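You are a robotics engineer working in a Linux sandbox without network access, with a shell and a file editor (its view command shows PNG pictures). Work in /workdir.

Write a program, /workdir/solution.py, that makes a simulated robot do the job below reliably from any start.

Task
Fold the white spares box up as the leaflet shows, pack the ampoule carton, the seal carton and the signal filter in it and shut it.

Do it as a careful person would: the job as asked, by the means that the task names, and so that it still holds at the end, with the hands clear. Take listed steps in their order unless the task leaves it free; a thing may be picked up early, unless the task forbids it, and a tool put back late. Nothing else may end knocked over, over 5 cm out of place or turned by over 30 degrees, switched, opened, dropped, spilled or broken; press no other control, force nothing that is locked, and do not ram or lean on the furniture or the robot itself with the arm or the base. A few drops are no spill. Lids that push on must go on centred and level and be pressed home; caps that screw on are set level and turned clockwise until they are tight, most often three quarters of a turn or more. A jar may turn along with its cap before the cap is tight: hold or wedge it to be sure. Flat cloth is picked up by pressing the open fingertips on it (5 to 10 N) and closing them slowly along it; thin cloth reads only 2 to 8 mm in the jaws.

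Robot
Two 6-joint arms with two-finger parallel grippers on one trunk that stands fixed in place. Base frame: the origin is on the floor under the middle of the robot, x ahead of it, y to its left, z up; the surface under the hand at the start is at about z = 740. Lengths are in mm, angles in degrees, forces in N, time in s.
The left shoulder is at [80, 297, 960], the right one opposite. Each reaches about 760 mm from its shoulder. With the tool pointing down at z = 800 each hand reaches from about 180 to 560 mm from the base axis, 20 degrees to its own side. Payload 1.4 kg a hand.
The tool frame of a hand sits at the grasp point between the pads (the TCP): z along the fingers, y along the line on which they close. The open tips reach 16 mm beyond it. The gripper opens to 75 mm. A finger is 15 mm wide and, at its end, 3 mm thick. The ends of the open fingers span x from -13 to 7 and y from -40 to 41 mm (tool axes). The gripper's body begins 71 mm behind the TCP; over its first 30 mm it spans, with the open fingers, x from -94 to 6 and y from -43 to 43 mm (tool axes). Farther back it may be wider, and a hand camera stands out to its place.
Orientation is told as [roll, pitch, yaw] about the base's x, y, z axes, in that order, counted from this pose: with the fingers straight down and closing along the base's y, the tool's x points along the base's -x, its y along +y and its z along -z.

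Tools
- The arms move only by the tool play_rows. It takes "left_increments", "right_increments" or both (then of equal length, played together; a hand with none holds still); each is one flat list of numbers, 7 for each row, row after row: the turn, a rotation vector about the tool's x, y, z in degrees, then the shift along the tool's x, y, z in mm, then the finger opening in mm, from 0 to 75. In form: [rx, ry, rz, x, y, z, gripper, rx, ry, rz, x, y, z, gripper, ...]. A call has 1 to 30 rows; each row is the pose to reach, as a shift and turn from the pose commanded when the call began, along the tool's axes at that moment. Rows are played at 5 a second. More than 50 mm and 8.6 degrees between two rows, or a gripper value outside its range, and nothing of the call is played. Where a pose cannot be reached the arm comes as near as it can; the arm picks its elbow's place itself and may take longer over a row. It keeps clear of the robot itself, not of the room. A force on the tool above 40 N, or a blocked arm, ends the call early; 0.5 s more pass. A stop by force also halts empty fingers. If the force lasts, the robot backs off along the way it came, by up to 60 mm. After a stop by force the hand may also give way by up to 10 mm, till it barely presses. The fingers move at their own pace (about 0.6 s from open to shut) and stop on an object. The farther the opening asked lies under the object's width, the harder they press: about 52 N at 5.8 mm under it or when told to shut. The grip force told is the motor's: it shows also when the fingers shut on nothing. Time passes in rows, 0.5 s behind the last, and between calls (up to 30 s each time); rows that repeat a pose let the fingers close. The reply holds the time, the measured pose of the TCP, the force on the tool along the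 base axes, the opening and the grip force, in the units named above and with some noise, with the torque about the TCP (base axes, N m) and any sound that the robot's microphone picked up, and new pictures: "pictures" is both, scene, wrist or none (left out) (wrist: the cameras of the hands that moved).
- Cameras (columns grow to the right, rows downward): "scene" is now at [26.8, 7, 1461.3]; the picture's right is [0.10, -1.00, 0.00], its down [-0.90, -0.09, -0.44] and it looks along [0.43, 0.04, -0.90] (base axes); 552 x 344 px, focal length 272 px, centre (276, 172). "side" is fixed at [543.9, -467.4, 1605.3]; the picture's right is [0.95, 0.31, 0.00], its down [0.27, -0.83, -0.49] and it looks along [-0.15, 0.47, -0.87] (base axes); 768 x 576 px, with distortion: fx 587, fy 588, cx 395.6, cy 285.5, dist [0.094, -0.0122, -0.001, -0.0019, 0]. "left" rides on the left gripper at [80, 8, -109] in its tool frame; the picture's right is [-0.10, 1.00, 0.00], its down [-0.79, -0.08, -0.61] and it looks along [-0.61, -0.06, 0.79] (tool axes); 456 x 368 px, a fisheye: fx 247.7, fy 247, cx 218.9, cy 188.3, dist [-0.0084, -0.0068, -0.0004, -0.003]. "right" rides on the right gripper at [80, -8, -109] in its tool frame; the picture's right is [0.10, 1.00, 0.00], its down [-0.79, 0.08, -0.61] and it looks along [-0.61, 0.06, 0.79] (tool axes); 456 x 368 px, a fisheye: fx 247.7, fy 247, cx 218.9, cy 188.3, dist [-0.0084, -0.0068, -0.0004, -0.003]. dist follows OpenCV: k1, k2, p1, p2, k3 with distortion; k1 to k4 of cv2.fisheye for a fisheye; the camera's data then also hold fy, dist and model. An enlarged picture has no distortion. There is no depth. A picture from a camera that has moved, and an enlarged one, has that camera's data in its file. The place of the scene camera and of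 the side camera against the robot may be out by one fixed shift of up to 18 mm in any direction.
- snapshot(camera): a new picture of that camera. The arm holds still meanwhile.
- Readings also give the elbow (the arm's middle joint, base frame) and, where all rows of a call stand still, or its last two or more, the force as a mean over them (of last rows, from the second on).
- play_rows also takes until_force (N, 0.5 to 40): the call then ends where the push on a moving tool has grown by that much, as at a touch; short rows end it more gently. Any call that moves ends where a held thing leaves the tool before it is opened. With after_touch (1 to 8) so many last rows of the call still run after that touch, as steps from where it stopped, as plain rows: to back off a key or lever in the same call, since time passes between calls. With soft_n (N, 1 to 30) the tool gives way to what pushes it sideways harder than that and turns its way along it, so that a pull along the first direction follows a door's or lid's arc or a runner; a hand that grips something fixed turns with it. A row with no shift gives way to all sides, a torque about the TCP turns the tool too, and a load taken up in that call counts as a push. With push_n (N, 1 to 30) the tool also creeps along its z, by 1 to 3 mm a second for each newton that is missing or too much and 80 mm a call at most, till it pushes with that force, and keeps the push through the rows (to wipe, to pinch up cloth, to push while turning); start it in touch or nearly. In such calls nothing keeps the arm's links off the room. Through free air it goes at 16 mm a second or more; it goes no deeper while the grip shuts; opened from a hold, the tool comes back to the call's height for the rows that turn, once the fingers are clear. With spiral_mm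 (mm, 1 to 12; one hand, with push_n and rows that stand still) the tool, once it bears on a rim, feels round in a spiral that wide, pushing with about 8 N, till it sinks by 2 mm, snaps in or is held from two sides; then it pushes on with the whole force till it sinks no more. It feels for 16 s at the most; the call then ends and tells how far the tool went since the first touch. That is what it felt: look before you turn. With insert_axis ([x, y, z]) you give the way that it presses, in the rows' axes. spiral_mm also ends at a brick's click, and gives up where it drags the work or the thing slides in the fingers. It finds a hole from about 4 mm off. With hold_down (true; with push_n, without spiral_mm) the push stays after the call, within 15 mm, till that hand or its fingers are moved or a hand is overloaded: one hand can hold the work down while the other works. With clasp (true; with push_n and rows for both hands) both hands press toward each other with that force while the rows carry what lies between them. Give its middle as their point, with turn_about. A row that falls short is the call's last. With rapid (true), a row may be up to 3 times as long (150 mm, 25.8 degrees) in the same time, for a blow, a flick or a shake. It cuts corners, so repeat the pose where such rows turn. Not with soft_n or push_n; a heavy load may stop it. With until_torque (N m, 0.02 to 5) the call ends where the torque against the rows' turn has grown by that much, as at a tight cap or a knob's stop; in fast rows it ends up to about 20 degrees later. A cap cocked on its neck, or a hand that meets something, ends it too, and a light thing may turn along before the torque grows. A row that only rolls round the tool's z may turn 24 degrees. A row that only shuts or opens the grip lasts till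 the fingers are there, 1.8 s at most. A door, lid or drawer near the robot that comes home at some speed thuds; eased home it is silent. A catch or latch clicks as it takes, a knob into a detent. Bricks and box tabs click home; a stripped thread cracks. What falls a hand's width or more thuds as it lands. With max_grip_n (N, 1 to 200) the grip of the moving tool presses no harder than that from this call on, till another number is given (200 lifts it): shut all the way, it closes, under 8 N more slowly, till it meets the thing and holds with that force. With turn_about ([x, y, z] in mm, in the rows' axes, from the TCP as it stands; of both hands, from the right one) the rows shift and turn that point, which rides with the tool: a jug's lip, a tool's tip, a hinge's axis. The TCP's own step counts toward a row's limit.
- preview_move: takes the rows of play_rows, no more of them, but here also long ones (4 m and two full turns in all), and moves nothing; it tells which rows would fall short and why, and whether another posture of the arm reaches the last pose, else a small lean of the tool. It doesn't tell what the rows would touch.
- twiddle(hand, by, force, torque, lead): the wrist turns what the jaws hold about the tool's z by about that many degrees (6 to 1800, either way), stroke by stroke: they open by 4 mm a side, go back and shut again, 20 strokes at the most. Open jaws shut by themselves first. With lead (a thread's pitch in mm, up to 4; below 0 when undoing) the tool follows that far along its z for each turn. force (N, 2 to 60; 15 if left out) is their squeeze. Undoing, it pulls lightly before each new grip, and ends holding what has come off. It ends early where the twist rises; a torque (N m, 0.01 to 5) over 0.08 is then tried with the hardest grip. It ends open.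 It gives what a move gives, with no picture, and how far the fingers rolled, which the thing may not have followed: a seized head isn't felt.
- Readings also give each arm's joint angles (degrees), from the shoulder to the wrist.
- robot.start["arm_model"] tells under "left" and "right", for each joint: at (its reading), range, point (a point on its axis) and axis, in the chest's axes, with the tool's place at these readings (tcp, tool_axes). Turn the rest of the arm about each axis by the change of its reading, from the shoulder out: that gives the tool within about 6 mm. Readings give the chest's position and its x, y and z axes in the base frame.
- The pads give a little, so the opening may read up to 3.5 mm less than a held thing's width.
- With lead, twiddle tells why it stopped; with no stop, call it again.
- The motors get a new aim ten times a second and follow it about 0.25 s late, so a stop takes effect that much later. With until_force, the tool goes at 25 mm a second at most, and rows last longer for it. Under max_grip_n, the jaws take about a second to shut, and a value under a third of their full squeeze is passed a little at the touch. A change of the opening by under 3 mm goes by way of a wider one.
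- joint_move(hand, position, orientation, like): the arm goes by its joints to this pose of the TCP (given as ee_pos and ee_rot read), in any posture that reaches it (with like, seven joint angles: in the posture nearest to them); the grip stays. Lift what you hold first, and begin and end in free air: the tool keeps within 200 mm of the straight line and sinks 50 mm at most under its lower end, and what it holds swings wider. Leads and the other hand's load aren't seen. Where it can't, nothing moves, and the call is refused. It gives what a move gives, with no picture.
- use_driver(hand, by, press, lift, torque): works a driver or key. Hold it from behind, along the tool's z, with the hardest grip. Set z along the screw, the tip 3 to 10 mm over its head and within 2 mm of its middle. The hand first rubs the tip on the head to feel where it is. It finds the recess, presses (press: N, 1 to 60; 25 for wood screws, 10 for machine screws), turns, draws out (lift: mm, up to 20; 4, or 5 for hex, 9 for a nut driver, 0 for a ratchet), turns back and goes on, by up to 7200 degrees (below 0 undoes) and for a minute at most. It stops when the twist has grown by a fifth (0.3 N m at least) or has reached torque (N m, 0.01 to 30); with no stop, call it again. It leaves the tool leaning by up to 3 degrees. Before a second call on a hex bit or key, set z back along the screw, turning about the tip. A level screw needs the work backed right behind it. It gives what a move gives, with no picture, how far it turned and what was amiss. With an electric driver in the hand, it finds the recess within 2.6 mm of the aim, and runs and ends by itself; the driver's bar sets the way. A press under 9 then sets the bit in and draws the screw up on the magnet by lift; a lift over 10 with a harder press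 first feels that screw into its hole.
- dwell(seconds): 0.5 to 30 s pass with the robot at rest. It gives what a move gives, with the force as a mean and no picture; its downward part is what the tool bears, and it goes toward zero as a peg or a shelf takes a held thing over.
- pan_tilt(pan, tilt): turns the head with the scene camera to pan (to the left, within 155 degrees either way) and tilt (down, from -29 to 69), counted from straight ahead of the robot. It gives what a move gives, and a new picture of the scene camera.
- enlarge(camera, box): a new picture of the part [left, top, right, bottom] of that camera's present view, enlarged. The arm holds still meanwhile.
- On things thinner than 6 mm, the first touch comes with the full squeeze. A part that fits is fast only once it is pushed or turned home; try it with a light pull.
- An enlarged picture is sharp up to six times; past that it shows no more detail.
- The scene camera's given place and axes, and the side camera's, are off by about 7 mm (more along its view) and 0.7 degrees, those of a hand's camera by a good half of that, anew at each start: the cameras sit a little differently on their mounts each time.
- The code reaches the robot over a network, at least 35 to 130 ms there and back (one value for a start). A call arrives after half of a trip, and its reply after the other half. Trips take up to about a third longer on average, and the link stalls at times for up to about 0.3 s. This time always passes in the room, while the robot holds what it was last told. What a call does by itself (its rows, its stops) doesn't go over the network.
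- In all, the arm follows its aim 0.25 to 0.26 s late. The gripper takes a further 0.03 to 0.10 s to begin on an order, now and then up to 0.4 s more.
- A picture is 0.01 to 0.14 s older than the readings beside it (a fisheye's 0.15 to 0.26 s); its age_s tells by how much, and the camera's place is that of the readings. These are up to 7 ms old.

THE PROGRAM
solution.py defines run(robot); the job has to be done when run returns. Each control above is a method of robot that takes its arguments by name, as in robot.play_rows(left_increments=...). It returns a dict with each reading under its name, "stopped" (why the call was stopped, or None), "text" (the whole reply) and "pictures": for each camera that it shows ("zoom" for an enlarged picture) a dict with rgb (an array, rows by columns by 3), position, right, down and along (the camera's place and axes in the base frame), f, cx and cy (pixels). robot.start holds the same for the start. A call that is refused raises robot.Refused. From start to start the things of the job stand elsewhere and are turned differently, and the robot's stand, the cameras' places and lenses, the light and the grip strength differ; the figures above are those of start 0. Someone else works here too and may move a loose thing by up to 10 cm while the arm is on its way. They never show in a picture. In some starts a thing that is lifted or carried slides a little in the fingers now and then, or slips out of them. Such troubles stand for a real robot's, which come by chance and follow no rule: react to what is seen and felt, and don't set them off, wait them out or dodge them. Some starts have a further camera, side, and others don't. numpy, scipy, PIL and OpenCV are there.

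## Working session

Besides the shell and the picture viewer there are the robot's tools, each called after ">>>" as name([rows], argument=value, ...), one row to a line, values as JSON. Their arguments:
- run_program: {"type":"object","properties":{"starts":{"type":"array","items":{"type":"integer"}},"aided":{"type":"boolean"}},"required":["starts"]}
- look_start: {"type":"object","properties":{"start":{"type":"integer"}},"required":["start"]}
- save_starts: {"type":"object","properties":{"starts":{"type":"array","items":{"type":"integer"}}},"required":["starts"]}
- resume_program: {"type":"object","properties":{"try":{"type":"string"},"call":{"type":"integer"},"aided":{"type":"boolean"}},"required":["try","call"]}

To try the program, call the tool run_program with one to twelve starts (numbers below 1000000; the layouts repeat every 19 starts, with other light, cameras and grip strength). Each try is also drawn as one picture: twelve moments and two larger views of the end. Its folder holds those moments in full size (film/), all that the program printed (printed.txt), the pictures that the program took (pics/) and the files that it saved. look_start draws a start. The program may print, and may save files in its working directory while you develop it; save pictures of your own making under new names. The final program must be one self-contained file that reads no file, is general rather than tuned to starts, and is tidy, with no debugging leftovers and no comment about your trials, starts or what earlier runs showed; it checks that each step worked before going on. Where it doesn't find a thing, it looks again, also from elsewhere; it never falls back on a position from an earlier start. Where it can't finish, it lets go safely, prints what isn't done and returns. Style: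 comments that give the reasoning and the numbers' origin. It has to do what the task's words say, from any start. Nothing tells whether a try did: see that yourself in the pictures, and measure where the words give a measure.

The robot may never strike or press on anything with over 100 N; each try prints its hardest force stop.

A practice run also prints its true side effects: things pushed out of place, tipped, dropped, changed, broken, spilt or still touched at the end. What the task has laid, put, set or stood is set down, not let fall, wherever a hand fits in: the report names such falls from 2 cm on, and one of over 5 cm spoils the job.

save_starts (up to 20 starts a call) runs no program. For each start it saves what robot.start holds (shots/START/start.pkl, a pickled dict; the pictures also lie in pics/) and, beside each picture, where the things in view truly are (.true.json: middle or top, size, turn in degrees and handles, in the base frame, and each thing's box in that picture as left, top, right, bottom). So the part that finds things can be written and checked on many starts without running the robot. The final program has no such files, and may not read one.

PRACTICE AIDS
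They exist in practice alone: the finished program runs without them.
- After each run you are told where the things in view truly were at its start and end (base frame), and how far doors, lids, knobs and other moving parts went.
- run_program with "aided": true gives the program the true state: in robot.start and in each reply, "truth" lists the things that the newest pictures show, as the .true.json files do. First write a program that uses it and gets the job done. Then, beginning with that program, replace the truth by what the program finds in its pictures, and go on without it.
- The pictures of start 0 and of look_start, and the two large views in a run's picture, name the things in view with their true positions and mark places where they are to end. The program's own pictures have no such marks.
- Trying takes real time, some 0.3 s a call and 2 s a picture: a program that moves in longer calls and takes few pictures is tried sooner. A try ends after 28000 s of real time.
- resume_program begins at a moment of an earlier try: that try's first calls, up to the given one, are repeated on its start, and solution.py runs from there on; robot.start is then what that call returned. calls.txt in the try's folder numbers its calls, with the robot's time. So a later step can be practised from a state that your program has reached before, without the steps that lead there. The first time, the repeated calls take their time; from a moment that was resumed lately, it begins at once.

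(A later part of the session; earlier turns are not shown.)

```bash
cd /workdir && for s in 20 27 33 24 25 29 30 31 37; do echo "== $s"; sed -n '/MARK shut/,$p' runs/058_start$s/log.txt | grep -v '^    >' | sed -e 's/s-=.*bw=/bw=/g' | cut -c1-190 | head -24; done
```

```text
== 20
MARK shut 809 1363.7
  look76 55/229 42/68 618/670 [370.9 -81.5  -0. ] y-1.3 fw=91 top=83 iw=99 bw=41 lid=23 fl=57 bw=44 lid=19 w+=94 | 373 -85 741 y-2 t0
clamped l t1396 [ 0.6 19.3 32.5] F [-0.   1.6  3. ] g 74.4 0.4 fe+=90 be-=100 be+=100 fw=90 top=80 iw=99 bw=91 lid=70 w-=94 w+=94 fl=58 | 373 -82 741 y-3 t0
  look77 94/158 74/98 227/262 [370.6 -80.1   0.6] y-2.0 fw=90 top=83 iw=99 bw=90 lid=73 fl=57 bw=91 lid=70 w-=94 w+=94 fl=58 | 373 -82 741 y-3 t0
tuck r t1407 [ -3.1 -73.9  64. ] F [  1.1 -19.6  -3.1] g 41.1 0.0 fe+=90 be-=94 be+=94 fw=91 top=80 iw=99 bw=91 lid=75 w-=94 w+=94 fl=82 | 373 -82 742 y-3 t0
   clamp [-2.9 18.6 26. ] [-1.6 15.3  3.6] [0. 0. 0.] [0.  0.3 1.9]
tuck r t1408 [ -3.5 -69.8  64.8] F [ -2.6 -17.7   3.3] g 41.1 0.1 fe+=90 be-=94 be+=94 fw=91 top=80 iw=99 bw=91 lid=75 w-=94 w+=94 fl=82 | 374 -78 741 y-3 t0
   clamp [-2.6 18.8 30.7] [-2.1 16.3  4.6] [0. 0. 0.] [0.  0.3 1.9]
tuck r t1412 [ -2.6 -66.2  64.6] F [ -7.  -22.2  11.5] g 41.4 0.9 fe+=91 be-=94 be+=94 fw=91 top=80 iw=99 bw=91 lid=75 w-=94 w+=94 fl=82 | 376 -76 741 y-3 t0
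   clamp [ 0.4 18.7 38.3] [-0.4 19.6 10.1] [  0.    0.  -11.7] [  0.    0.3 -30. ]
off r t1415 [ -0.4 -60.1 106.9] F [ 0.2 -0.5 -1.5] g 0.0 43.6 s+=90 be-=94 be+=94 fw=90 top=80 iw=99 bw=91 lid=84 w-=94 w+=94 fl=53 | 372 -84 741 y-4 t0
pressed r t1421 [ -1.4 -60.1  54. ] F [-2.3 -3.3 12.9] g 0.0 44.0 fe+=90 be-=90 be+=89 fw=90 top=80 iw=99 bw=87 lid=91 w-=94 w+=94 fl=6 | 372 -84 741 y-4 t0
  look78 30/142 108/208 228/342 [371.1 -82.8   0. ] y-3.4 fw=91 top=83 iw=99 bw=92 lid=95? fl=86 s-=86 fe-=94 be-=91 w-=94 s+=92 fe+=92 be+=87 w+=96   TRUE s-=89 s+=90 fe-=90 fe+=90 fw=90 to
MARK end 854 1452.7
END t1478 fe-=90 fe+=90 fw=90 top=80 iw=99 | 372 -83 741 y-4 t0
== 27
MARK shut 746 1292.1
arrange () fine True fits 75 target [365. -70.] 0.0 score 15
move_box right ['side-', 20, -1] room 30
  look64 183/246 148/261 194/210 [398.6 -78.8  -0.4] y-4.3 fw=91 top=83 iw=99 bw=35 lid=7 fl=58 bw=36 lid=6 w-=92 fl=58 | 400 -89 741 y-5 t0
  look65 210/300 187/255 162/178 [367.8 -69.7  -0.4] y-0.5 fw=90 top=83 iw=99 bw=35 lid=7 fl=57 bw=36 lid=6 w-=92 fl=58 | 370 -79 741 y-1 t0
  look66 53/198 23/94 508/596 [370.1 -70.9  -0.2] y-0.4 fw=91 top=83 iw=99 bw=35 lid=7 fl=57 bw=36 lid=6 | 370 -79 741 y-1 t0
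clamped l t1347 [-1.4 21.9 28.3] F [-2.   2.3  2.4] g 74.9 0.6 fe-=90 fe+=90 be-=97 be+=97 fw=90 top=80 iw=99 bw=91 lid=72 w+=89 fl=58 | 369 -75 741 y0 t0
  look67 84/157 77/97 190/261 [368.7 -67.6   0.1] y-0.1 fw=91 top=83 iw=99 bw=89 lid=74 fl=57 bw=91 lid=72 w+=89 fl=58 | 369 -75 741 y0 t0
tuck r t1358 [  0.1 -72.2  63.6] F [  2.3 -15.1  -3.2] g 41.6 0.0 fe-=91 fe+=91 be-=94 be+=94 fw=91 top=80 iw=99 bw=91 lid=75 w+=89 fl=82 | 369 -69 741 y0 t0
   clamp [-3.2 22.4 23.8] [-1.9 14.5  3.5] [0. 0. 0.] [1.9 0.9 2.8]
tuck r t1358 [ -0.5 -70.6  64.5] F [ -1.5 -14.6   2.8] g 41.6 0.1 fe-=91 fe+=91 be-=94 be+=94 fw=91 top=80 iw=99 bw=91 lid=75 w+=89 fl=82 | 370 -68 741 y0 t0
   clamp [-5.1 21.9 27.4] [-5.6 16.6  4.1] [0. 0. 0.] [1.9 0.9 2.8]
tuck r t1362 [ -1.3 -66.9  64.5] F [ -6.9 -21.5  11.3] g 42.6 0.7 fe-=91 fe+=91 be-=94 be+=94 fw=91 top=80 iw=99 bw=91 lid=75 w+=89 fl=82 | 372 -65 741 y0 t0
   clamp [ 0.1 20.9 36.4] [ 0.2 18.7  7.6] [ 0.  0. -1.] [  1.9   0.9 -30. ]
off r t1366 [ -1.8 -61.3 107.4] F [ 0.4 -0.7 -1.8] g 0.0 46.1 fe-=90 be-=94 be+=94 fw=90 top=80 iw=98 bw=91 lid=78 w-=92 w+=89 fl=58 | 370 -71 741 y-1 t0
pressed r t1371 [ -1.  -59.5  52.4] F [-1.1 -5.1 12. ] g 0.0 46.2 fe-=90 fe+=90 be-=89 be+=89 fw=89 top=81 iw=98 bw=87 lid=93 w+=89 fl=-36 | 370 -71 741 y-1 t0
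  look68 60/278 111/137 331/458 [369.2 -63.4  -0.1] y-0.7 fw=91 top=83 iw=99 bw=54 lid=57 fl=86 s-=89 fe-=93 be-=90 w-=91 s+=89 fe+=93 be+=90 w+=93   TRUE s-=89 s+=89 fe-=90 fe+=90 fw=90 top
  look69 38/180 43/49 326/461 [368.5 -62.8   0.3] y-0.7 fw=90 top=83 iw=99 bw=55 lid=57 fl=66 s-=90 fe-=93 be-=90 w-=91 s+=89 fe+=93 be+=90 w+=93   TRUE s-=89 s+=89 fe-=90 fe+=90 be-=89 be+=
clamped l t1453 [ 0.3 16.4 47.7] F [-3.   8.4 22.5] g 74.2 0.1 fe-=90 fe+=90 be-=99 be+=99 fw=90 top=81 iw=98 bw=91 lid=58 w+=88 | 371 -69 741 y-1 t0
  look70 41/177 48/108 232/327 [369.5 -61.9   1.2] y-1.1 fw=91 top=82 iw=98 bw=97 lid=54 fl=61 bw=91 lid=58 w-=90 w+=88 | 371 -70 741 y-1 t0
tuck r t1467 [  2.6 -75.9  90.9] F [ -4.2 -26.9  18.3] g 40.8 0.0 fe-=91 fe+=91 be-=114 be+=113 fw=91 top=81 iw=98 bw=91 lid=58 w+=88 | 375 -80 741 y-2 t0
   clamp [ 4.6  4.6 49.9] [-1.5 19.1 20.4] [  0.   0. -30.] [  0.3   1.2 -30. ]
tuck r t1471 [  5.  -73.6  91.4] F [ -5.3 -24.9  18. ] g 40.8 0.0 fe-=91 fe+=91 be-=114 be+=113 fw=91 top=81 iw=98 bw=91 lid=58 w+=88 | 378 -74 741 y-1 t0
   clamp [ 6.9  7.7 49.2] [-2.3 19.6 21.5] [  0.   0. -30.] [  0.3   1.2 -30. ]
== 33
MARK shut 640 1137.7
  look54 88/217 33/68 596/658 [353.4 -57.1   0.9] y-0.3 fw=90 top=83 iw=99 bw=42 lid=23 fl=53 bw=44 lid=20 | 356 -66 741 y0 t0
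clamped l t1173 [ 0.8 19.7 31.6] F [0.9 0.4 3.2] g 74.6 0.0 fe-=90 fe+=90 be-=100 be+=100 fw=90 top=80 iw=98 bw=91 lid=71 w+=90 fl=54 | 356 -59 741 y0 t0
  look55 127/181 82/103 224/253 [352.3 -54.6   1.1] y-0.6 fw=90 top=83 iw=99 bw=89 lid=73 fl=53 bw=91 lid=71 w+=90 fl=54 | 356 -59 741 y0 t0
tuck r t1184 [ -3.9 -72.1  65.1] F [ -4.4 -14.   -0.4] g 41.4 0.1 fe-=91 fe+=91 be-=94 be+=94 fw=91 top=80 iw=98 bw=91 lid=75 w+=90 fl=82 | 357 -57 742 y0 t0
   clamp [-2.  21.  25.9] [-1.4 15.3  2.8] [0. 0. 0.] [-0.7  3.   4. ]
tuck r t1185 [ -2.2 -70.7  64. ] F [ -1.8 -16.8   2.4] g 41.7 0.1 fe-=91 fe+=91 be-=94 be+=94 fw=91 top=80 iw=98 bw=91 lid=75 w+=90 fl=82 | 357 -54 741 y0 t0
   clamp [-2.7 20.6 30.6] [-1.8 17.5  4.8] [0. 0. 0.] [-0.7  3.   4. ]
tuck r t1190 [ -0.7 -67.   63.6] F [ -3.1 -24.7   9.1] g 42.1 0.1 fe-=91 fe+=91 be-=94 be+=94 fw=91 top=80 iw=98 bw=91 lid=75 w+=90 fl=82 | 358 -52 741 y0 t0
   clamp [-3.2 20.2 38.7] [-3.9 21.9 13. ] [  0.    0.  -14.7] [ -0.7   3.  -30. ]
off r t1193 [ -4.  -60.6 108.2] F [-1.7  0.2 -0.5] g 0.1 34.8 s+=89 be-=94 be+=94 fw=90 top=81 iw=98 bw=91 lid=85 w-=95 w+=90 fl=42 | 356 -60 741 y-2 t0
pressed r t1198 [ -2.6 -61.4  53.8] F [-0.7 -3.6 12. ] g 0.1 35.6 fe-=90 fe+=90 be-=93 be+=90 fw=90 top=84 iw=96 bw=88 lid=91 w+=90 fl=-6 | 356 -60 741 y-2 t0
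  look56 128/314 114/136 345/435 [354.7 -56.1   0.8] y-1.6 fw=90 top=83 iw=99 bw=55 lid=57 fl=86 s-=87 fe-=93 be-=94 w-=94 s+=92 fe+=91 be+=90 w+=93   TRUE s-=89 s+=89 fe-=90 fe+=90 fw=89 to
  look57 90/220 32/40 349/446 [354.2 -55.6   1.3] y-1.6 fw=90 top=83 iw=99 bw=56 lid=53 fl=66 s-=87 fe-=93 be-=94 w-=93 s+=93 fe+=92 be+=90 w+=92   TRUE s-=89 s+=89 fe-=90 fe+=90 be-=89 be+=
clamped l t1280 [-5.7 24.4 22.4] F [-4.4  2.5  1.9] g 74.6 0.2 fe-=90 fe+=90 be-=94 be+=94 fw=89 top=84 iw=96 bw=87 lid=81 w-=95 | 357 -58 741 y-1 t0
  look58 73/174 74/111 149/258 [354.1 -51.6   0.9] y-1.1 fw=89 top=83 iw=99 bw=89 lid=73 fl=65 bw=87 lid=82 w-=95 | 357 -58 741 y-1 t0
tuck r t1290 [ -0.6 -67.6  69. ] F [  2.  -11.6  -2.1] g 42.4 2.6 fe-=91 fe+=91 be-=92 be+=92 fw=90 top=84 iw=96 bw=91 lid=82 w-=95 | 357 -62 742 y-1 t0
   clamp [-8.5 12.3 24.1] [-1.3  9.8  2.5] [0. 0. 0.] [4.  0.9 1.1]
tuck r t1292 [ -0.3 -63.1  69.6] F [ -2.3 -10.6   4.8] g 42.2 1.2 fe-=91 fe+=91 be-=92 be+=92 fw=90 top=84 iw=96 bw=91 lid=82 w-=95 | 357 -57 741 y0 t0
   clamp [-11.9  15.6  22.3] [-5.5 13.2  2.1] [0. 0. 0.] [4.  0.9 1.1]
tuck r t1295 [  3.8 -60.5  58.5] F [ -0.6 -14.8  11.1] g 41.9 0.1 fe-=91 fe+=91 be-=94 be+=94 fw=90 top=84 iw=96 bw=91 lid=88 w-=95 | 356 -51 742 y1 t1
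   clamp [-10.9  17.3  24.6] [ 0.3 12.1 -0.5] [ 0.  0. 12.] [  4.    0.9 -25.1]
off r t1298 [ -2.5 -59.3 106.9] F [-0.6 -0.  -1.7] g 0.0 35.1 fe-=90 be-=94 be+=94 fw=89 top=84 iw=95 bw=90 lid=86 w-=95 w+=90 | 357 -51 741 y1 t0
pressed r t1302 [ -1.9 -60.6  53.6] F [-1.2 -1.4  8. ] g 0.0 35.4 fe-=90 fe+=90 be-=93 be+=94 fw=89 top=84 iw=95 bw=88 lid=92 w+=90 fl=-16 | 357 -51 741 y1 t0
== 24
MARK shut 607 1088.6
  look50 24/173 28/65 608/664 [370.6 -77.    0. ] y-0.0 fw=91 top=83 iw=99 bw=42 lid=16 fl=58 bw=44 lid=13 | 383 -87 741 y0 t0
clamped l t1124 [-0.1 18.7 31.2] F [-3.4  1.8  2. ] g 74.7 1.5 fe-=90 fe+=90 be-=98 be+=98 fw=90 top=80 iw=99 bw=91 lid=71 w+=88 fl=59 | 383 -85 741 y0 t0
  look51 65/140 59/86 198/254 [371.2 -77.3   0.2] y-0.4 fw=91 top=83 iw=99 bw=89 lid=73 fl=58 bw=91 lid=71 w+=88 fl=59 | 383 -85 741 y0 t0
tuck r t1135 [ -7.  -64.9  67.9] F [-3.5 -8.7 -0.3] g 42.7 1.5 fe-=91 fe+=91 be-=94 be+=94 fw=90 top=80 iw=99 bw=91 lid=72 w+=88 fl=115 | 382 -90 742 y0 t0
   clamp [-3.2 12.8 29.4] [ 0.3 11.2  3.9] [0. 0. 0.] [0.6 0.8 1.7]
tuck r t1136 [ -6.5 -64.8  66.7] F [ -3.8 -12.2   4.1] g 41.9 0.1 fe-=91 fe+=91 be-=95 be+=95 fw=90 top=80 iw=99 bw=91 lid=72 w+=88 fl=115 | 382 -90 741 y0 t0
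   clamp [-7.9 11.7 32.7] [-6.3 15.   3.9] [0. 0. 0.] [0.6 0.8 1.7]
tuck r t1140 [ -3.7 -65.9  60.8] F [ -5.6 -17.   11. ] g 41.7 0.1 fe-=91 fe+=91 be-=104 be+=104 fw=90 top=80 iw=99 bw=91 lid=75 w+=88 fl=114 | 382 -90 741 y0 t0
   clamp [-4.8  6.9 37.4] [-1.2 14.6  7.1] [ 0.   0.  -6.1] [  0.6   0.8 -16.3]
off r t1144 [  0.8 -59.4 107.7] F [ 4.3 -0.6 -1.4] g 0.0 38.0 fe+=90 be-=94 be+=94 fw=90 top=81 iw=98 bw=88 lid=84 w-=94 w+=88 fl=93 | 382 -89 741 y-1 t0
pressed r t1147 [  0.1 -63.9  46.6] F [-0.   0.7  4.3] g 0.0 37.6 fe-=90 fe+=90 be-=93 be+=92 fw=90 top=81 iw=98 bw=89 lid=94 w+=88 fl=86 | 382 -89 741 y-1 t0
  look52 65/155 83/215 269/348 [373.6 -79.9  -0.3] y-0.8 fw=88 top=83 iw=99 bw=91 lid=84? fl=86 s-=88 fe-=94 be-=90 w-=93 s+=93 fe+=89 be+=89 w+=92   TRUE s-=90 s+=90 fe-=90 fe+=90 fw=90 top
MARK end 648 1178.9
END t1206 fe-=90 fe+=90 fw=90 top=81 iw=98 fl=85 | 382 -89 741 y-1 t0
== 25
MARK shut 734 1319.4
  look61 88/239 41/81 590/652 [388.1 -76.8   1.2] y-1.1 fw=91 top=83 iw=99 bw=41 lid=17 fl=56 bw=42 lid=14 | 386 -83 741 y-1 t0
clamped l t1352 [-0.7 18.1 32.5] F [-1.2  1.   0.9] g 74.7 0.6 fe-=90 fe+=90 be-=100 be+=100 fw=90 top=80 iw=99 bw=91 lid=68 w+=90 fl=58 | 385 -77 741 y0 t0
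  look62 118/170 74/102 198/260 [387.4 -73.8   1.2] y-1.2 fw=90 top=83 iw=98 bw=90 lid=69 fl=57 bw=91 lid=68 w+=90 fl=58 | 385 -77 741 y0 t0
tuck r t1364 [ -1.2 -66.3  70. ] F [  1.7 -13.3  -1.2] g 42.5 1.1 fe-=90 fe+=90 be-=95 be+=94 fw=90 top=80 iw=99 bw=91 lid=72 w-=94 fl=115 | 384 -79 741 y0 t0
   clamp [-4.1 12.  27.8] [-0.6 11.1  1.8] [0. 0. 0.] [2.7 0.3 1.5]
tuck r t1365 [ -2.  -65.6  70.4] F [ -3.7 -11.8   5.7] g 41.7 0.1 fe-=90 fe+=90 be-=95 be+=95 fw=90 top=80 iw=99 bw=91 lid=72 w-=94 fl=114 | 384 -79 741 y0 t0
   clamp [-5.   9.7 32.4] [-1.9 11.1  1.9] [0. 0. 0.] [2.7 0.3 1.5]
tuck r t1369 [  1.6 -66.   62.8] F [ -5.7 -15.7  13.9] g 41.4 0.1 fe-=91 fe+=91 be-=102 be+=102 fw=90 top=80 iw=99 bw=91 lid=75 w-=94 fl=110 | 386 -77 741 y-1 t0
   clamp [-3.1  9.3 35. ] [-1.  15.7  4.9] [0.  0.  1.1] [  2.7   0.3 -28.8]
off r t1373 [ -1.6 -60.3 106.7] F [-0.6 -1.  -1.4] g 0.0 35.0 fe+=90 be-=89 be+=90 fw=90 top=80 iw=99 bw=87 lid=85 w-=94 w+=90 fl=91 | 385 -75 741 y-1 t0
pressed r t1376 [  0.5 -63.1  47. ] F [ 4.8 -0.3  2.6] g 0.0 35.7 fe-=90 fe+=90 be-=90 be+=90 fw=90 top=80 iw=99 bw=88 lid=94 w-=94 fl=85 | 385 -74 741 y-1 t0
  look63 86/202 206/275 305/355 [390.5 -77.1   0. ] y-1.6 fw=92 top=83 iw=98 bw=86 lid=94 fl=86 s-=88 fe-=91 be-=91 w-=94 s+=95 fe+=91 be+=87 w+=92   TRUE s-=90 s+=90 fe-=90 fe+=90 fw=90 top
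MARK end 775 1408.6
END t1436 fe-=90 fw=90 top=80 iw=99 fl=85 | 385 -74 741 y-1 t0
== 29
MARK shut 726 1213.8
  look61 18/191 25/57 610/651 [371.9 -84.6  -0.2] y-2.2 fw=91 top=87 iw=103 bw=40 lid=25 fl=58 bw=45 lid=19 | 357 -79 741 y-2 t0
clamped l t1246 [-0.5 19.5 32.5] F [-0.3 -0.   0.5] g 74.7 0.3 fe-=90 fe+=90 be-=97 be+=97 fw=90 top=80 iw=99 bw=91 lid=70 w+=90 fl=60 | 356 -78 741 y-2 t0
  look62 77/150 45/75 192/259 [369.6 -83.6  -0. ] y-2.2 fw=91 top=87 iw=103 bw=89 lid=71 fl=59 bw=91 lid=70 w+=90 fl=60 | 356 -78 741 y-2 t0
tuck r t1256 [ -3.4 -66.1  69.1] F [  0.8 -13.2  -0. ] g 42.1 0.9 fe-=90 fe+=90 be-=94 be+=94 fw=90 top=80 iw=99 bw=91 lid=70 w+=90 fl=112 | 354 -83 741 y-2 t0
   clamp [-3.1 13.7 31.3] [-1.4 12.2  0.9] [0. 0. 4.] [-0.2  1.2  0.6]
tuck r t1257 [ -4.  -65.1  67.5] F [-1.3 -9.2  3. ] g 41.4 0.1 fe-=90 fe+=90 be-=94 be+=94 fw=90 top=80 iw=99 bw=91 lid=71 w+=90 fl=112 | 355 -83 742 y-2 t0
   clamp [-4.2 11.2 34.8] [-1.5 11.7  2.2] [0. 0. 4.] [-0.2  1.2  0.6]
tuck r t1258 [ -3.1 -64.8  58. ] F [ -0.5 -14.3   6.7] g 41.4 0.1 fe-=90 fe+=90 be-=96 be+=96 fw=90 top=80 iw=99 bw=91 lid=76 w+=90 fl=116 | 355 -82 742 y-2 t0
   clamp [-5.3  8.8 36.7] [-3.7 14.1  3.3] [0. 0. 4.] [-0.2  1.2  0.6]
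off r t1262 [ -3.6 -61.2 107.3] F [-4.  -0.7 -0.6] g 0.0 43.8 fe+=90 be-=91 be+=91 fw=90 top=80 iw=99 bw=87 lid=82 w-=94 w+=90 fl=92 | 355 -82 741 y-2 t0
pressed r t1264 [  1.5 -63.3  48.3] F [ 0.7 -0.5  4.4] g 0.0 43.3 fe-=90 fe+=90 be-=90 be+=90 fw=90 top=80 iw=99 bw=88 lid=94 w+=90 fl=86 | 354 -82 741 y-2 t0
  look63 77/203 90/182 219/318 [370.6 -88.    0.4] y-2.2 fw=92 top=87 iw=103 bw=83 lid=93? fl=86 s-=88 fe-=94 be-=91 w-=93 s+=92 fe+=82 be+=87 w+=91   TRUE s-=90 s+=90 fe-=90 fe+=90 fw=90 to
MARK end 764 1295.7
END t1322 fe-=90 fe+=90 fw=90 top=80 iw=99 fl=85 | 354 -82 741 y-2 t0
== 30
MARK shut 823 1354.3
  look73 99/204 25/83 587/670 [369.9 -64.6   0.9] y-0.4 fw=91 top=83 iw=99 bw=37 lid=10 fl=61 bw=40 lid=6 | 369 -79 741 y0 t0
clamped l t1385 [-2.8 22.1 28.9] F [-4.4  3.6  2.1] g 74.7 0.5 fe-=90 fe+=90 be-=100 be+=100 fw=90 top=80 iw=99 bw=91 lid=70 w+=94 fl=59 | 367 -70 741 y1 t0
  look74 72/157 67/97 233/262 [368.8 -59.5   1.5] y0.1 fw=91 top=83 iw=99 bw=91 lid=73 fl=60 bw=91 lid=70 w+=94 fl=59 | 367 -70 741 y1 t0
tuck r t1395 [ -7.4 -66.3  62.5] F [  0.8 -10.8  -3.3] g 42.6 1.1 fe-=90 fe+=90 be-=94 be+=94 fw=90 top=80 iw=99 bw=91 lid=71 w+=94 fl=115 | 363 -73 742 y1 t0
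   clamp [-4.7 11.9 28.5] [4.4 9.5 1.3] [0. 0. 0.] [-0.2  1.1  2.2]
tuck r t1396 [ -7.3 -65.9  62.3] F [ -2.7 -11.7   2.6] g 41.9 0.0 fe-=90 fe+=90 be-=95 be+=95 fw=90 top=80 iw=99 bw=91 lid=72 w+=94 fl=118 | 364 -72 744 y1 t2
   clamp [-5.9  9.7 34.7] [ 1.9 11.7  2.3] [0. 0. 0.] [-0.2  1.1  2.2]
tuck r t1397 [ -6.  -66.1  58.7] F [ -3.1 -11.    3.8] g 41.7 0.0 fe-=91 fe+=91 be-=100 be+=100 fw=90 top=80 iw=99 bw=91 lid=77 w+=94 fl=125 | 365 -71 744 y1 t2
   clamp [-7.6  7.  35.8] [-1.8 12.6  3.2] [0. 0. 0.] [-0.2  1.1  2.2]
off r t1401 [ -1.4 -60.5 106.4] F [ 0.5 -0.8 -2.8] g 0.1 44.5 fe+=90 be-=94 be+=93 fw=90 top=80 iw=99 bw=87 lid=83 w-=94 w+=94 fl=92 | 366 -70 741 y1 t0
pressed r t1404 [ -0.2 -63.7  46.6] F [-0.1  0.7  2. ] g 0.1 44.5 fe-=90 fe+=90 be-=90 be+=91 fw=90 top=80 iw=99 bw=88 lid=94 w+=94 fl=86 | 366 -70 741 y1 t0
  look75 79/141 147/185 243/283 [369.5 -63.4   0.2] y0.1 fw=88 top=83 iw=99 bw=91 lid=94? fl=86 s-=88 fe-=94 be-=93 w-=93 s+=92 fe+=90 be+=89 w+=95   TRUE s-=90 s+=90 fe-=90 fe+=90 fw=90 top
MARK end 860 1435.2
END t1462 fe-=90 fw=90 top=80 iw=99 fl=85 | 366 -70 741 y1 t0
== 31
MARK shut 696 1207.8
  look58 74/173 28/78 606/671 [370.9 -65.6   0.6] y0.3 fw=90 top=83 iw=99 bw=36 lid=15 fl=57 bw=40 lid=10 | 381 -72 741 y0 t0
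clamped l t1240 [-0.9 21.4 29.2] F [-1.1  1.   2.9] g 74.6 0.4 fe-=90 fe+=90 be-=98 be+=98 fw=90 top=81 iw=98 bw=91 lid=70 w+=89 fl=59 | 381 -65 741 y1 t0
  look59 104/146 48/71 196/262 [369.5 -61.5   1.2] y0.9 fw=90 top=83 iw=99 bw=90 lid=73 fl=58 bw=91 lid=71 w+=89 fl=59 | 380 -65 741 y1 t0
tuck r t1251 [ -5.5 -65.6  67.2] F [ -0.5 -10.6  -1.7] g 41.9 1.0 fe-=90 fe+=90 be-=94 be+=94 fw=90 top=81 iw=98 bw=91 lid=72 w+=89 fl=115 | 377 -67 742 y1 t0
   clamp [-5.3 14.2 27.3] [-0.2 11.1  3.7] [0. 0. 0.] [0.5 0.9 3.4]
tuck r t1252 [ -4.3 -64.4  66.7] F [-4.2 -9.9  4.3] g 41.4 0.1 fe-=90 fe+=90 be-=95 be+=95 fw=90 top=81 iw=98 bw=91 lid=73 w+=89 fl=118 | 378 -66 743 y1 t1
   clamp [-6.6 12.4 32.3] [-1.9 12.7  2.1] [0. 0. 0.] [0.5 0.9 3.4]
tuck r t1254 [ -2.4 -65.   58.8] F [ -1.6 -12.8   4.9] g 41.2 0.2 fe-=90 fe+=90 be-=99 be+=99 fw=90 top=81 iw=98 bw=91 lid=78 w+=89 fl=123 | 378 -66 742 y1 t1
   clamp [-4.6  9.  33. ] [ 0.4 12.8  2.6] [0.  0.  1.3] [ 0.5  0.9 -2.8]
off r t1258 [ -0.8 -60.7 106.3] F [0.  0.6 1. ] g 0.0 45.8 fe+=90 be-=92 be+=91 fw=90 top=81 iw=98 bw=87 lid=84 w-=94 w+=89 fl=92 | 378 -65 741 y1 t0
pressed r t1260 [  1.5 -63.2  45.9] F [1.7 0.7 2. ] g 0.0 46.0 fe-=90 fe+=90 be-=90 be+=91 fw=90 top=81 iw=98 bw=88 lid=94 w+=89 fl=86 | 378 -65 741 y1 t0
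  look60 78/141 158/202 241/295 [371.5 -64.5  -0.2] y0.9 fw=88 top=83 iw=99 bw=91 lid=92? fl=86 s-=87 fe-=93 be-=91 w-=92 s+=95 fe+=92 be+=88 w+=92   TRUE s-=90 s+=90 fe-=90 fe+=90 fw=90 top
MARK end 735 1292.4
END t1320 fe-=90 fw=90 top=81 iw=98 fl=85 | 378 -65 741 y1 t0
== 37
MARK shut 703 1183.7
  look62 91/221 34/76 587/667 [387.5 -76.1   1. ] y-1.0 fw=90 top=83 iw=99 bw=41 lid=16 fl=59 bw=42 | 387 -92 741 y-1 t0
clamped l t1216 [-3.9 19.3 31. ] F [-4.9  3.   3.1] g 75.0 0.6 fe-=90 fe+=90 be-=101 be+=101 fw=90 top=79 iw=100 bw=91 lid=69 w+=90 fl=60 | 385 -87 741 y-1 t0
  look63 102/137 53/101 203/264 [385.4 -73.9   1.5] y-1.3 fw=90 top=83 iw=99 bw=90 lid=71 fl=59 bw=91 lid=69 w+=90 fl=60 | 385 -87 741 y-1 t0
tuck r t1227 [ -4.6 -65.8  68.4] F [  1.5 -14.4  -2.2] g 42.5 1.1 fe-=91 fe+=90 be-=94 be+=94 fw=90 top=79 iw=100 bw=91 lid=72 w-=95 fl=117 | 383 -89 742 y-1 t0
   clamp [-6.8 14.4 27.1] [-2.7 13.2  2. ] [0. 0. 0.] [-0.6  2.2  2.7]
tuck r t1228 [ -4.8 -64.8  68.3] F [ -2.5 -13.5   4.3] g 42.0 0.0 fe-=91 fe+=90 be-=94 be+=94 fw=90 top=79 iw=100 bw=91 lid=72 w-=95 fl=118 | 384 -89 741 y-1 t0
   clamp [-6.9 12.  31.6] [-1.8 13.2  1.8] [0. 0. 0.] [-0.6  2.2  2.7]
tuck r t1229 [ -4.4 -64.7  59.4] F [ -2.  -11.2   4. ] g 42.0 0.0 fe-=91 fe+=91 be-=97 be+=97 fw=90 top=79 iw=100 bw=91 lid=76 w-=95 fl=121 | 384 -88 741 y-2 t0
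   clamp [-7.1  9.1 34.8] [-2.9 13.9  4.1] [0. 0. 0.] [-0.6  2.2  2.7]
off r t1232 [  0.5 -60.9 108.1] F [ 3.9 -0.8 -0.3] g 0.0 38.5 fe+=90 be-=93 be+=94 fw=90 top=80 iw=100 bw=87 lid=82 w-=95 w+=90 fl=92 | 384 -88 741 y-2 t0
pressed r t1235 [ -0.6 -64.   47.5] F [ 0.3 -0.8  3.2] g 0.0 38.6 fe-=90 fe+=90 be-=90 be+=90 fw=90 top=80 iw=100 bw=88 lid=93 w-=94 fl=87 | 384 -88 741 y-2 t0
  look64 93/175 230/300 202/266 [386.8 -80.3  -0.2] y-1.4 fw=92 top=83 iw=99 bw=86 lid=92 fl=86 s-=89 fe-=86 be-=90 w-=94 s+=92 fe+=92 be+=88 w+=91   TRUE s-=89 s+=89 fe-=90 fe+=90 fw=90 top
MARK end 740 1266.6
END t1294 fe-=90 fw=90 top=80 iw=100 fl=86 | 384 -88 741 y-2 t0
```

```bash
cd /workdir && sed -n '/MARK roll_front/,$p' runs/058_start23/log.txt | cut -c1-260 | head -40; echo; for s in 20 24 25 27 29 30 31 33 37 15; do sed -n '/MARK roll_front/,/MARK crease/p' runs/058_start$s/log.txt | grep -A1 '^lifted' | sed -e 's/TRUE.*fw=/TRUE fw=/' -e 's/s-=[^|]*be+=[0-9]*//g' | cut -c1-200; done
```

```text
MARK roll_front 328 577.3
  look28 227/259 115/125 547/596 [368.2 -75.2   0. ] y0.1 s-=87 fe-=91 be-=91 s+=89 fe+=91 be+=89   TRUE s-=88 s+=89 fe-=88 fe+=89 be-=91 be+=88 | 347 -79 742 y0 t0
lifted l t590 [-102.4  -17.    55.1] F [-0.2  1.2 -2.9] g 1.9 51.2 s-=82 s+=89 fe-=88 fe+=89 be-=91 be+=88 | 345 -77 759 y0 t8
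  look29 151/214 116/159 391/433 [365.2 -56.1  -0.6] y1.2 fw=2 s-=87 fe-=91 be-=91 s+=89 fe+=90 be+=89   TRUE s-=88 s+=90 fe-=88 fe+=89 be-=91 be+=93 top=1 iw=1 | 343 -59 741 y1 t0
roll r t605 [-19.7 -69.2  95.2] F [ 3.6 -1.4 -0.5] g 74.6 0.0 s-=88 s+=90 fe-=88 fe+=89 be-=91 be+=94 top=1 iw=1 | 343 -59 741 y1 t0
roll r t606 [-22.6 -50.5  54.3] F [-0.9 -0.7  0.9] g 59.5 0.2 s-=88 s+=90 fe-=88 fe+=89 be-=91 be+=94 top=1 iw=1 | 343 -59 741 y1 t0
roll r t607 [-24.7 -58.3  32.1] F [-3.9 -0.2  1.9] g 44.5 0.1 s-=88 s+=89 fe-=88 fe+=89 be-=91 be+=94 top=1 iw=1 | 343 -59 741 y1 t0
rolled r t608 [-20.4 -55.6  21.3] F [-1.3 -1.5  0.2] g 37.8 0.1 s-=88 s+=89 fe-=88 fe+=89 be-=91 be+=94 top=1 iw=1 | 343 -59 741 y1 t0
last r t610 [-20.1 -53.8  12.6] F [-3.3 -1.4  0.3] g 31.6 0.1 s-=88 s+=89 fe-=88 fe+=89 be-=91 be+=94 top=1 iw=1 | 343 -59 741 y1 t0
lift r t612 [-17.9 -76.5  13.5] F [ 4.   1.2 -2.5] g 0.0 39.1 s-=88 s+=89 fe-=88 fe+=89 be-=91 be+=94 top=1 iw=1 | 343 -59 741 y1 t0
TROUBLE the inner wall got away s-=88 s+=89 fe-=88 fe+=89 be-=91 be+=94 top=1 iw=1 | 343 -59 741 y1 t0
  look30 404/439 [364.  -50.7  -0.3] y1.1 fw=99? top=30 iw=60 s-=86 fe-=91 be-=90 s+=90 fe+=90 be+=93   TRUE fe-=88 top=1 iw=1 | 343 -54 741 y1 t0
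arrange () fine False fits 39 target [395. -70.] 0.0 score 21
move_box right ['side+', -20, 1] room 19
  look31 55/139 215/386 397/459 [364.9 -48.8  -0.5] y1.1 fw=101 top=31 iw=61 s-=86 fe-=91 be-=91 s+=89 fe+=90 be+=94   TRUE s-=88 s+=89 fe-=88 fe+=89 be-=91 be+=94 top=1 iw=1 | 343 -54 741 y1 t0
  look32 67/111 225/376 424/475 [398.2 -67.9  -0.4] y0.6 fw=101 top=31 iw=61 s-=85 fe-=91 be-=91 s+=90 fe+=90 be+=94   TRUE s-=88 s+=89 fe-=88 fe+=89 be-=91 be+=94 top=1 iw=1 | 374 -73 741 y0 t0
  look33 157/255 115/125 417/466 [396.5 -67.5  -0. ] y0.5 fw=99? top=31 iw=61 s-=85 fe-=91 be-=91 s+=90 fe+=91 be+=94   TRUE s-=88 s+=89 fe-=88 fe+=89 be-=91 be+=94 top=1 iw=1 | 374 -73 741 y0 t0
  look34 94/188 111/284 220/335 [395.5 -67.7   0.2] y0.3 fw=95 top=31 iw=61 s-=86 fe-=91 be-=91 s+=89 fe+=91 be+=94   TRUE s-=88 s+=89 fe-=88 fe+=89 be-=91 be+=94 top=1 iw=1 | 373 -73 741 y0 t0
roll r t672 [ -18.1 -101.4   69.3] F [ 3.2 -1.9 -1.6] g 59.5 0.0 s-=88 s+=89 fe-=88 fe+=89 be-=91 be+=94 top=1 iw=1 | 373 -73 741 y0 t0
roll r t674 [-24.4 -40.3  52.1] F [-3.  -0.9 -0.5] g 51.7 0.0 s-=88 s+=89 fe-=88 fe+=89 be-=91 be+=94 top=1 iw=1 | 374 -73 741 y0 t0
roll r t676 [-25.3 -55.1  28.4] F [-3.6 -1.5  0.3] g 44.6 0.1 s-=88 s+=89 fe-=88 fe+=89 be-=91 be+=94 top=1 iw=1 | 374 -73 741 y0 t0
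rolled r t677 [-18.  -53.7  23. ] F [2.1 1.1 0.2] g 37.9 0.0 s-=88 s+=89 fe-=88 fe+=89 be-=91 be+=94 top=1 iw=1 | 374 -73 741 y0 t0
last r t678 [-21.9 -54.4  13.2] F [-5.  -3.3  2. ] g 31.8 0.1 s-=88 s+=89 fe-=88 fe+=89 be-=91 be+=94 top=1 iw=1 | 374 -73 741 y0 t0
lift r t681 [-19.4 -77.8  12.1] F [ 1.3  1.  -0.5] g 0.0 0.1 s-=88 s+=89 fe-=88 fe+=89 be-=91 be+=94 top=1 iw=1 | 374 -73 741 y0 t0
TROUBLE the inner wall got away s-=88 s+=89 fe-=88 fe+=89 be-=91 be+=94 top=1 iw=1 | 374 -73 741 y0 t0
  look35 412/456 [395.4 -64.5  -0.3] y0.4 fw=97 top=30 iw=60 s-=85 fe-=92 be-=91 s+=91 fe+=91 be+=94   TRUE fe-=88 top=1 iw=1 | 374 -69 741 y0 t0
  look36 143/244 130/140 411/459 [397.  -62.4   0.2] y0.4 fw=97? top=30 iw=60 s-=84 fe-=92 be-=91 s+=91 fe+=92 be+=94   TRUE s-=88 s+=89 fe-=88 fe+=89 be-=91 be+=94 top=1 iw=1 | 374 -69 741 y0 t0
  look37 94/192 128/295 241/297 [395.7 -63.7   0. ] y0.1 fw=96 top=30 iw=60 s-=86 fe-=91 be-=91 s+=90 fe+=93 be+=94   TRUE s-=88 s+=89 fe-=88 fe+=89 be-=91 be+=94 top=1 iw=1 | 374 -69 741 y0 t0
roll r t716 [-17.4 -99.8  69. ] F [ 2.7 -0.  -0.9] g 60.7 0.0 s-=88 s+=89 fe-=88 fe+=89 be-=91 be+=94 top=1 iw=1 | 374 -69 741 y0 t0
roll r t718 [-23.1 -39.   51.7] F [-0.6 -1.5 -1.4] g 52.4 0.0 s-=88 s+=89 fe-=88 fe+=89 be-=91 be+=94 top=1 iw=1 | 374 -69 741 y0 t0
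roll r t720 [-22.  -55.3  28.5] F [-0.2  1.1 -2. ] g 45.4 0.0 s-=88 s+=89 fe-=88 fe+=89 be-=91 be+=94 top=1 iw=1 | 374 -69 741 y0 t0
rolled r t721 [-18.8 -53.6  21.5] F [ 1.7 -0.  -0.7] g 38.3 0.1 s-=88 s+=89 fe-=88 fe+=89 be-=91 be+=94 top=1 iw=1 | 374 -69 741 y0 t0
last r t722 [-19.8 -54.3  12.3] F [-2.8 -1.8  0.6] g 32.2 0.1 s-=88 s+=89 fe-=88 fe+=89 be-=91 be+=94 top=1 iw=1 | 374 -69 741 y0 t0
lift r t725 [-19.1 -78.1  12.4] F [ 1.8 -0.2 -1. ] g 0.0 39.0 s-=88 s+=89 fe-=88 fe+=89 be-=91 be+=94 top=1 iw=1 | 374 -69 741 y0 t0
TROUBLE the inner wall got away s-=88 s+=89 fe-=88 fe+=89 be-=91 be+=94 top=1 iw=1 | 374 -69 741 y0 t0
  look38 412/457 [394.8 -61.2  -0.2] y0.2 fw=97? top=30 iw=60 s-=86 fe-=92 be-=91 s+=90 fe+=93 be+=94   TRUE fe-=88 top=1 iw=1 | 374 -65 742 y0 t0
  look39 141/242 129/140 417/459 [395.8 -59.8   0.1] y0.4 fw=97 top=30 iw=60 s-=84 fe-=92 be-=91 s+=90 fe+=93 be+=94   TRUE s-=88 s+=89 fe-=88 fe+=89 be-=91 be+=94 top=1 iw=1 | 374 -65 742 y0 t0
  look40 93/193 126/298 244/294 [394.9 -60.9   0. ] y0.1 fw=96 top=30 iw=60 s-=86 fe-=92 be-=91 s+=90 fe+=93 be+=94   TRUE s-=88 s+=89 fe-=88 fe+=89 be-=91 be+=94 top=1 iw=1 | 374 -65 741 y0 t0
roll r t760 [ -18.9 -100.    70.2] F [ 1.2 -0.7 -0.7] g 60.1 0.0 s-=88 s+=89 fe-=88 fe+=89 be-=91 be+=94 top=1 iw=1 | 374 -65 741 y0 t0
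roll r t762 [-22.6 -39.8  52.5] F [-0.3 -0.9 -1.9] g 51.9 0.1 s-=88 s+=89 fe-=88 fe+=89 be-=91 be+=94 top=1 iw=1 | 374 -65 741 y0 t0

lifted l t788 [-98.8 -21.1  53. ] F [ 2.2 -4.6 -2.3] g 1.9 56.8  | 361 -60 759 y-1 t8
  look44 130/235 91/172 393/443 [356.6 -47.4  -0.2] y0.7 fw=5    TRUE fw=3 top=2 iw=1 | 360 -47 741 y0 t0
lifted l t596 [-100.4  -23.8   54.4] F [ 4.6 -7.  -1.8] g 2.3 50.9  | 360 -66 760 y0 t8
  look27 104/185 137/186 403/449 [344.2 -39.7  -0.2] y0.2 fw=5    TRUE fw=3 top=2 iw=2 | 358 -49 741 y0 t0
lifted l t796 [-99.9 -20.4  54.4] F [ 2.8 -3.5 -1.7] g 2.3 52.3  | 360 -71 760 y0 t8
  look37 126/222 143/174 402/453 [360.8 -58.5   0. ] y0.4 fw=6    TRUE fw=4 top=2 iw=2 | 358 -59 741 y1 t0
lifted l t741 [-100.9  -19.8   53.8] F [ 1.5 -2.2  0.1] g 2.1 59.8  | 365 -78 758 y0 t7
  look36 112/208 129/171 389/442 [363.1 -59.   -0.5] y0.8 fw=5    TRUE fw=3 top=2 iw=2 | 363 -65 741 y1 t0
lifted l t616 [-100.9  -17.9   54.4] F [ 0.  -0.5 -3.3] g 2.0 57.3  | 353 -63 759 y0 t8
  look31 114/203 118/155 386/437 [364.3 -56.2  -0.1] y1.0 fw=5    TRUE fw=4 top=2 iw=1 | 352 -51 741 y1 t0
lifted l t749 [-102.6  -16.2   54.7] F [-1.3  2.8 -2.3] g 2.1 57.7  | 354 -64 759 y2 t8
  look40 153/200 123/167 404/452 [352.6 -44.1  -0. ] y1.5 fw=5    TRUE fw=3 top=2 iw=2 | 352 -51 741 y2 t0
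lifted l t670 [-103.5  -11.7   54.8] F [-2.9  6.8 -1.5] g 1.9 59.6  | 374 -69 760 y2 t8
  look31 128/202 135/159 395/449 [360.  -56.1  -0.6] y1.9 fw=6    TRUE fw=4 top=2 iw=2 | 372 -58 741 y2 t0
lifted l t676 [-104.1  -15.4   55.9] F [-3.2  6.8 -1.7] g 2.1 51.0  | 351 -63 760 y2 t8
  look31 129/219 135/172 417/460 [344.6 -46.   -0.2] y2.4 fw=6    TRUE fw=4 top=2 iw=2 | 349 -49 741 y3 t0
lifted l t697 [-103.1  -17.3   53.5] F [-0.2  0.8 -1.8] g 2.0 50.2  | 355 -65 758 y0 t7
  look38 123/198 121/176 386/442 [353.6 -41.9  -0.5] y0.5 fw=5    TRUE fw=4 top=2 iw=2 | 354 -53 741 y0 t0
lifted l t780 [-105.6  -15.    54.2] F [-2.3  5.  -1.4] g 2.1 53.5  | 362 -69 759 y1 t8
  look42 147/217 119/169 387/437 [362.7 -53.4  -0.4] y1.4 fw=6    TRUE fw=4 top=2 iw=2 | 361 -56 741 y2 t0
```

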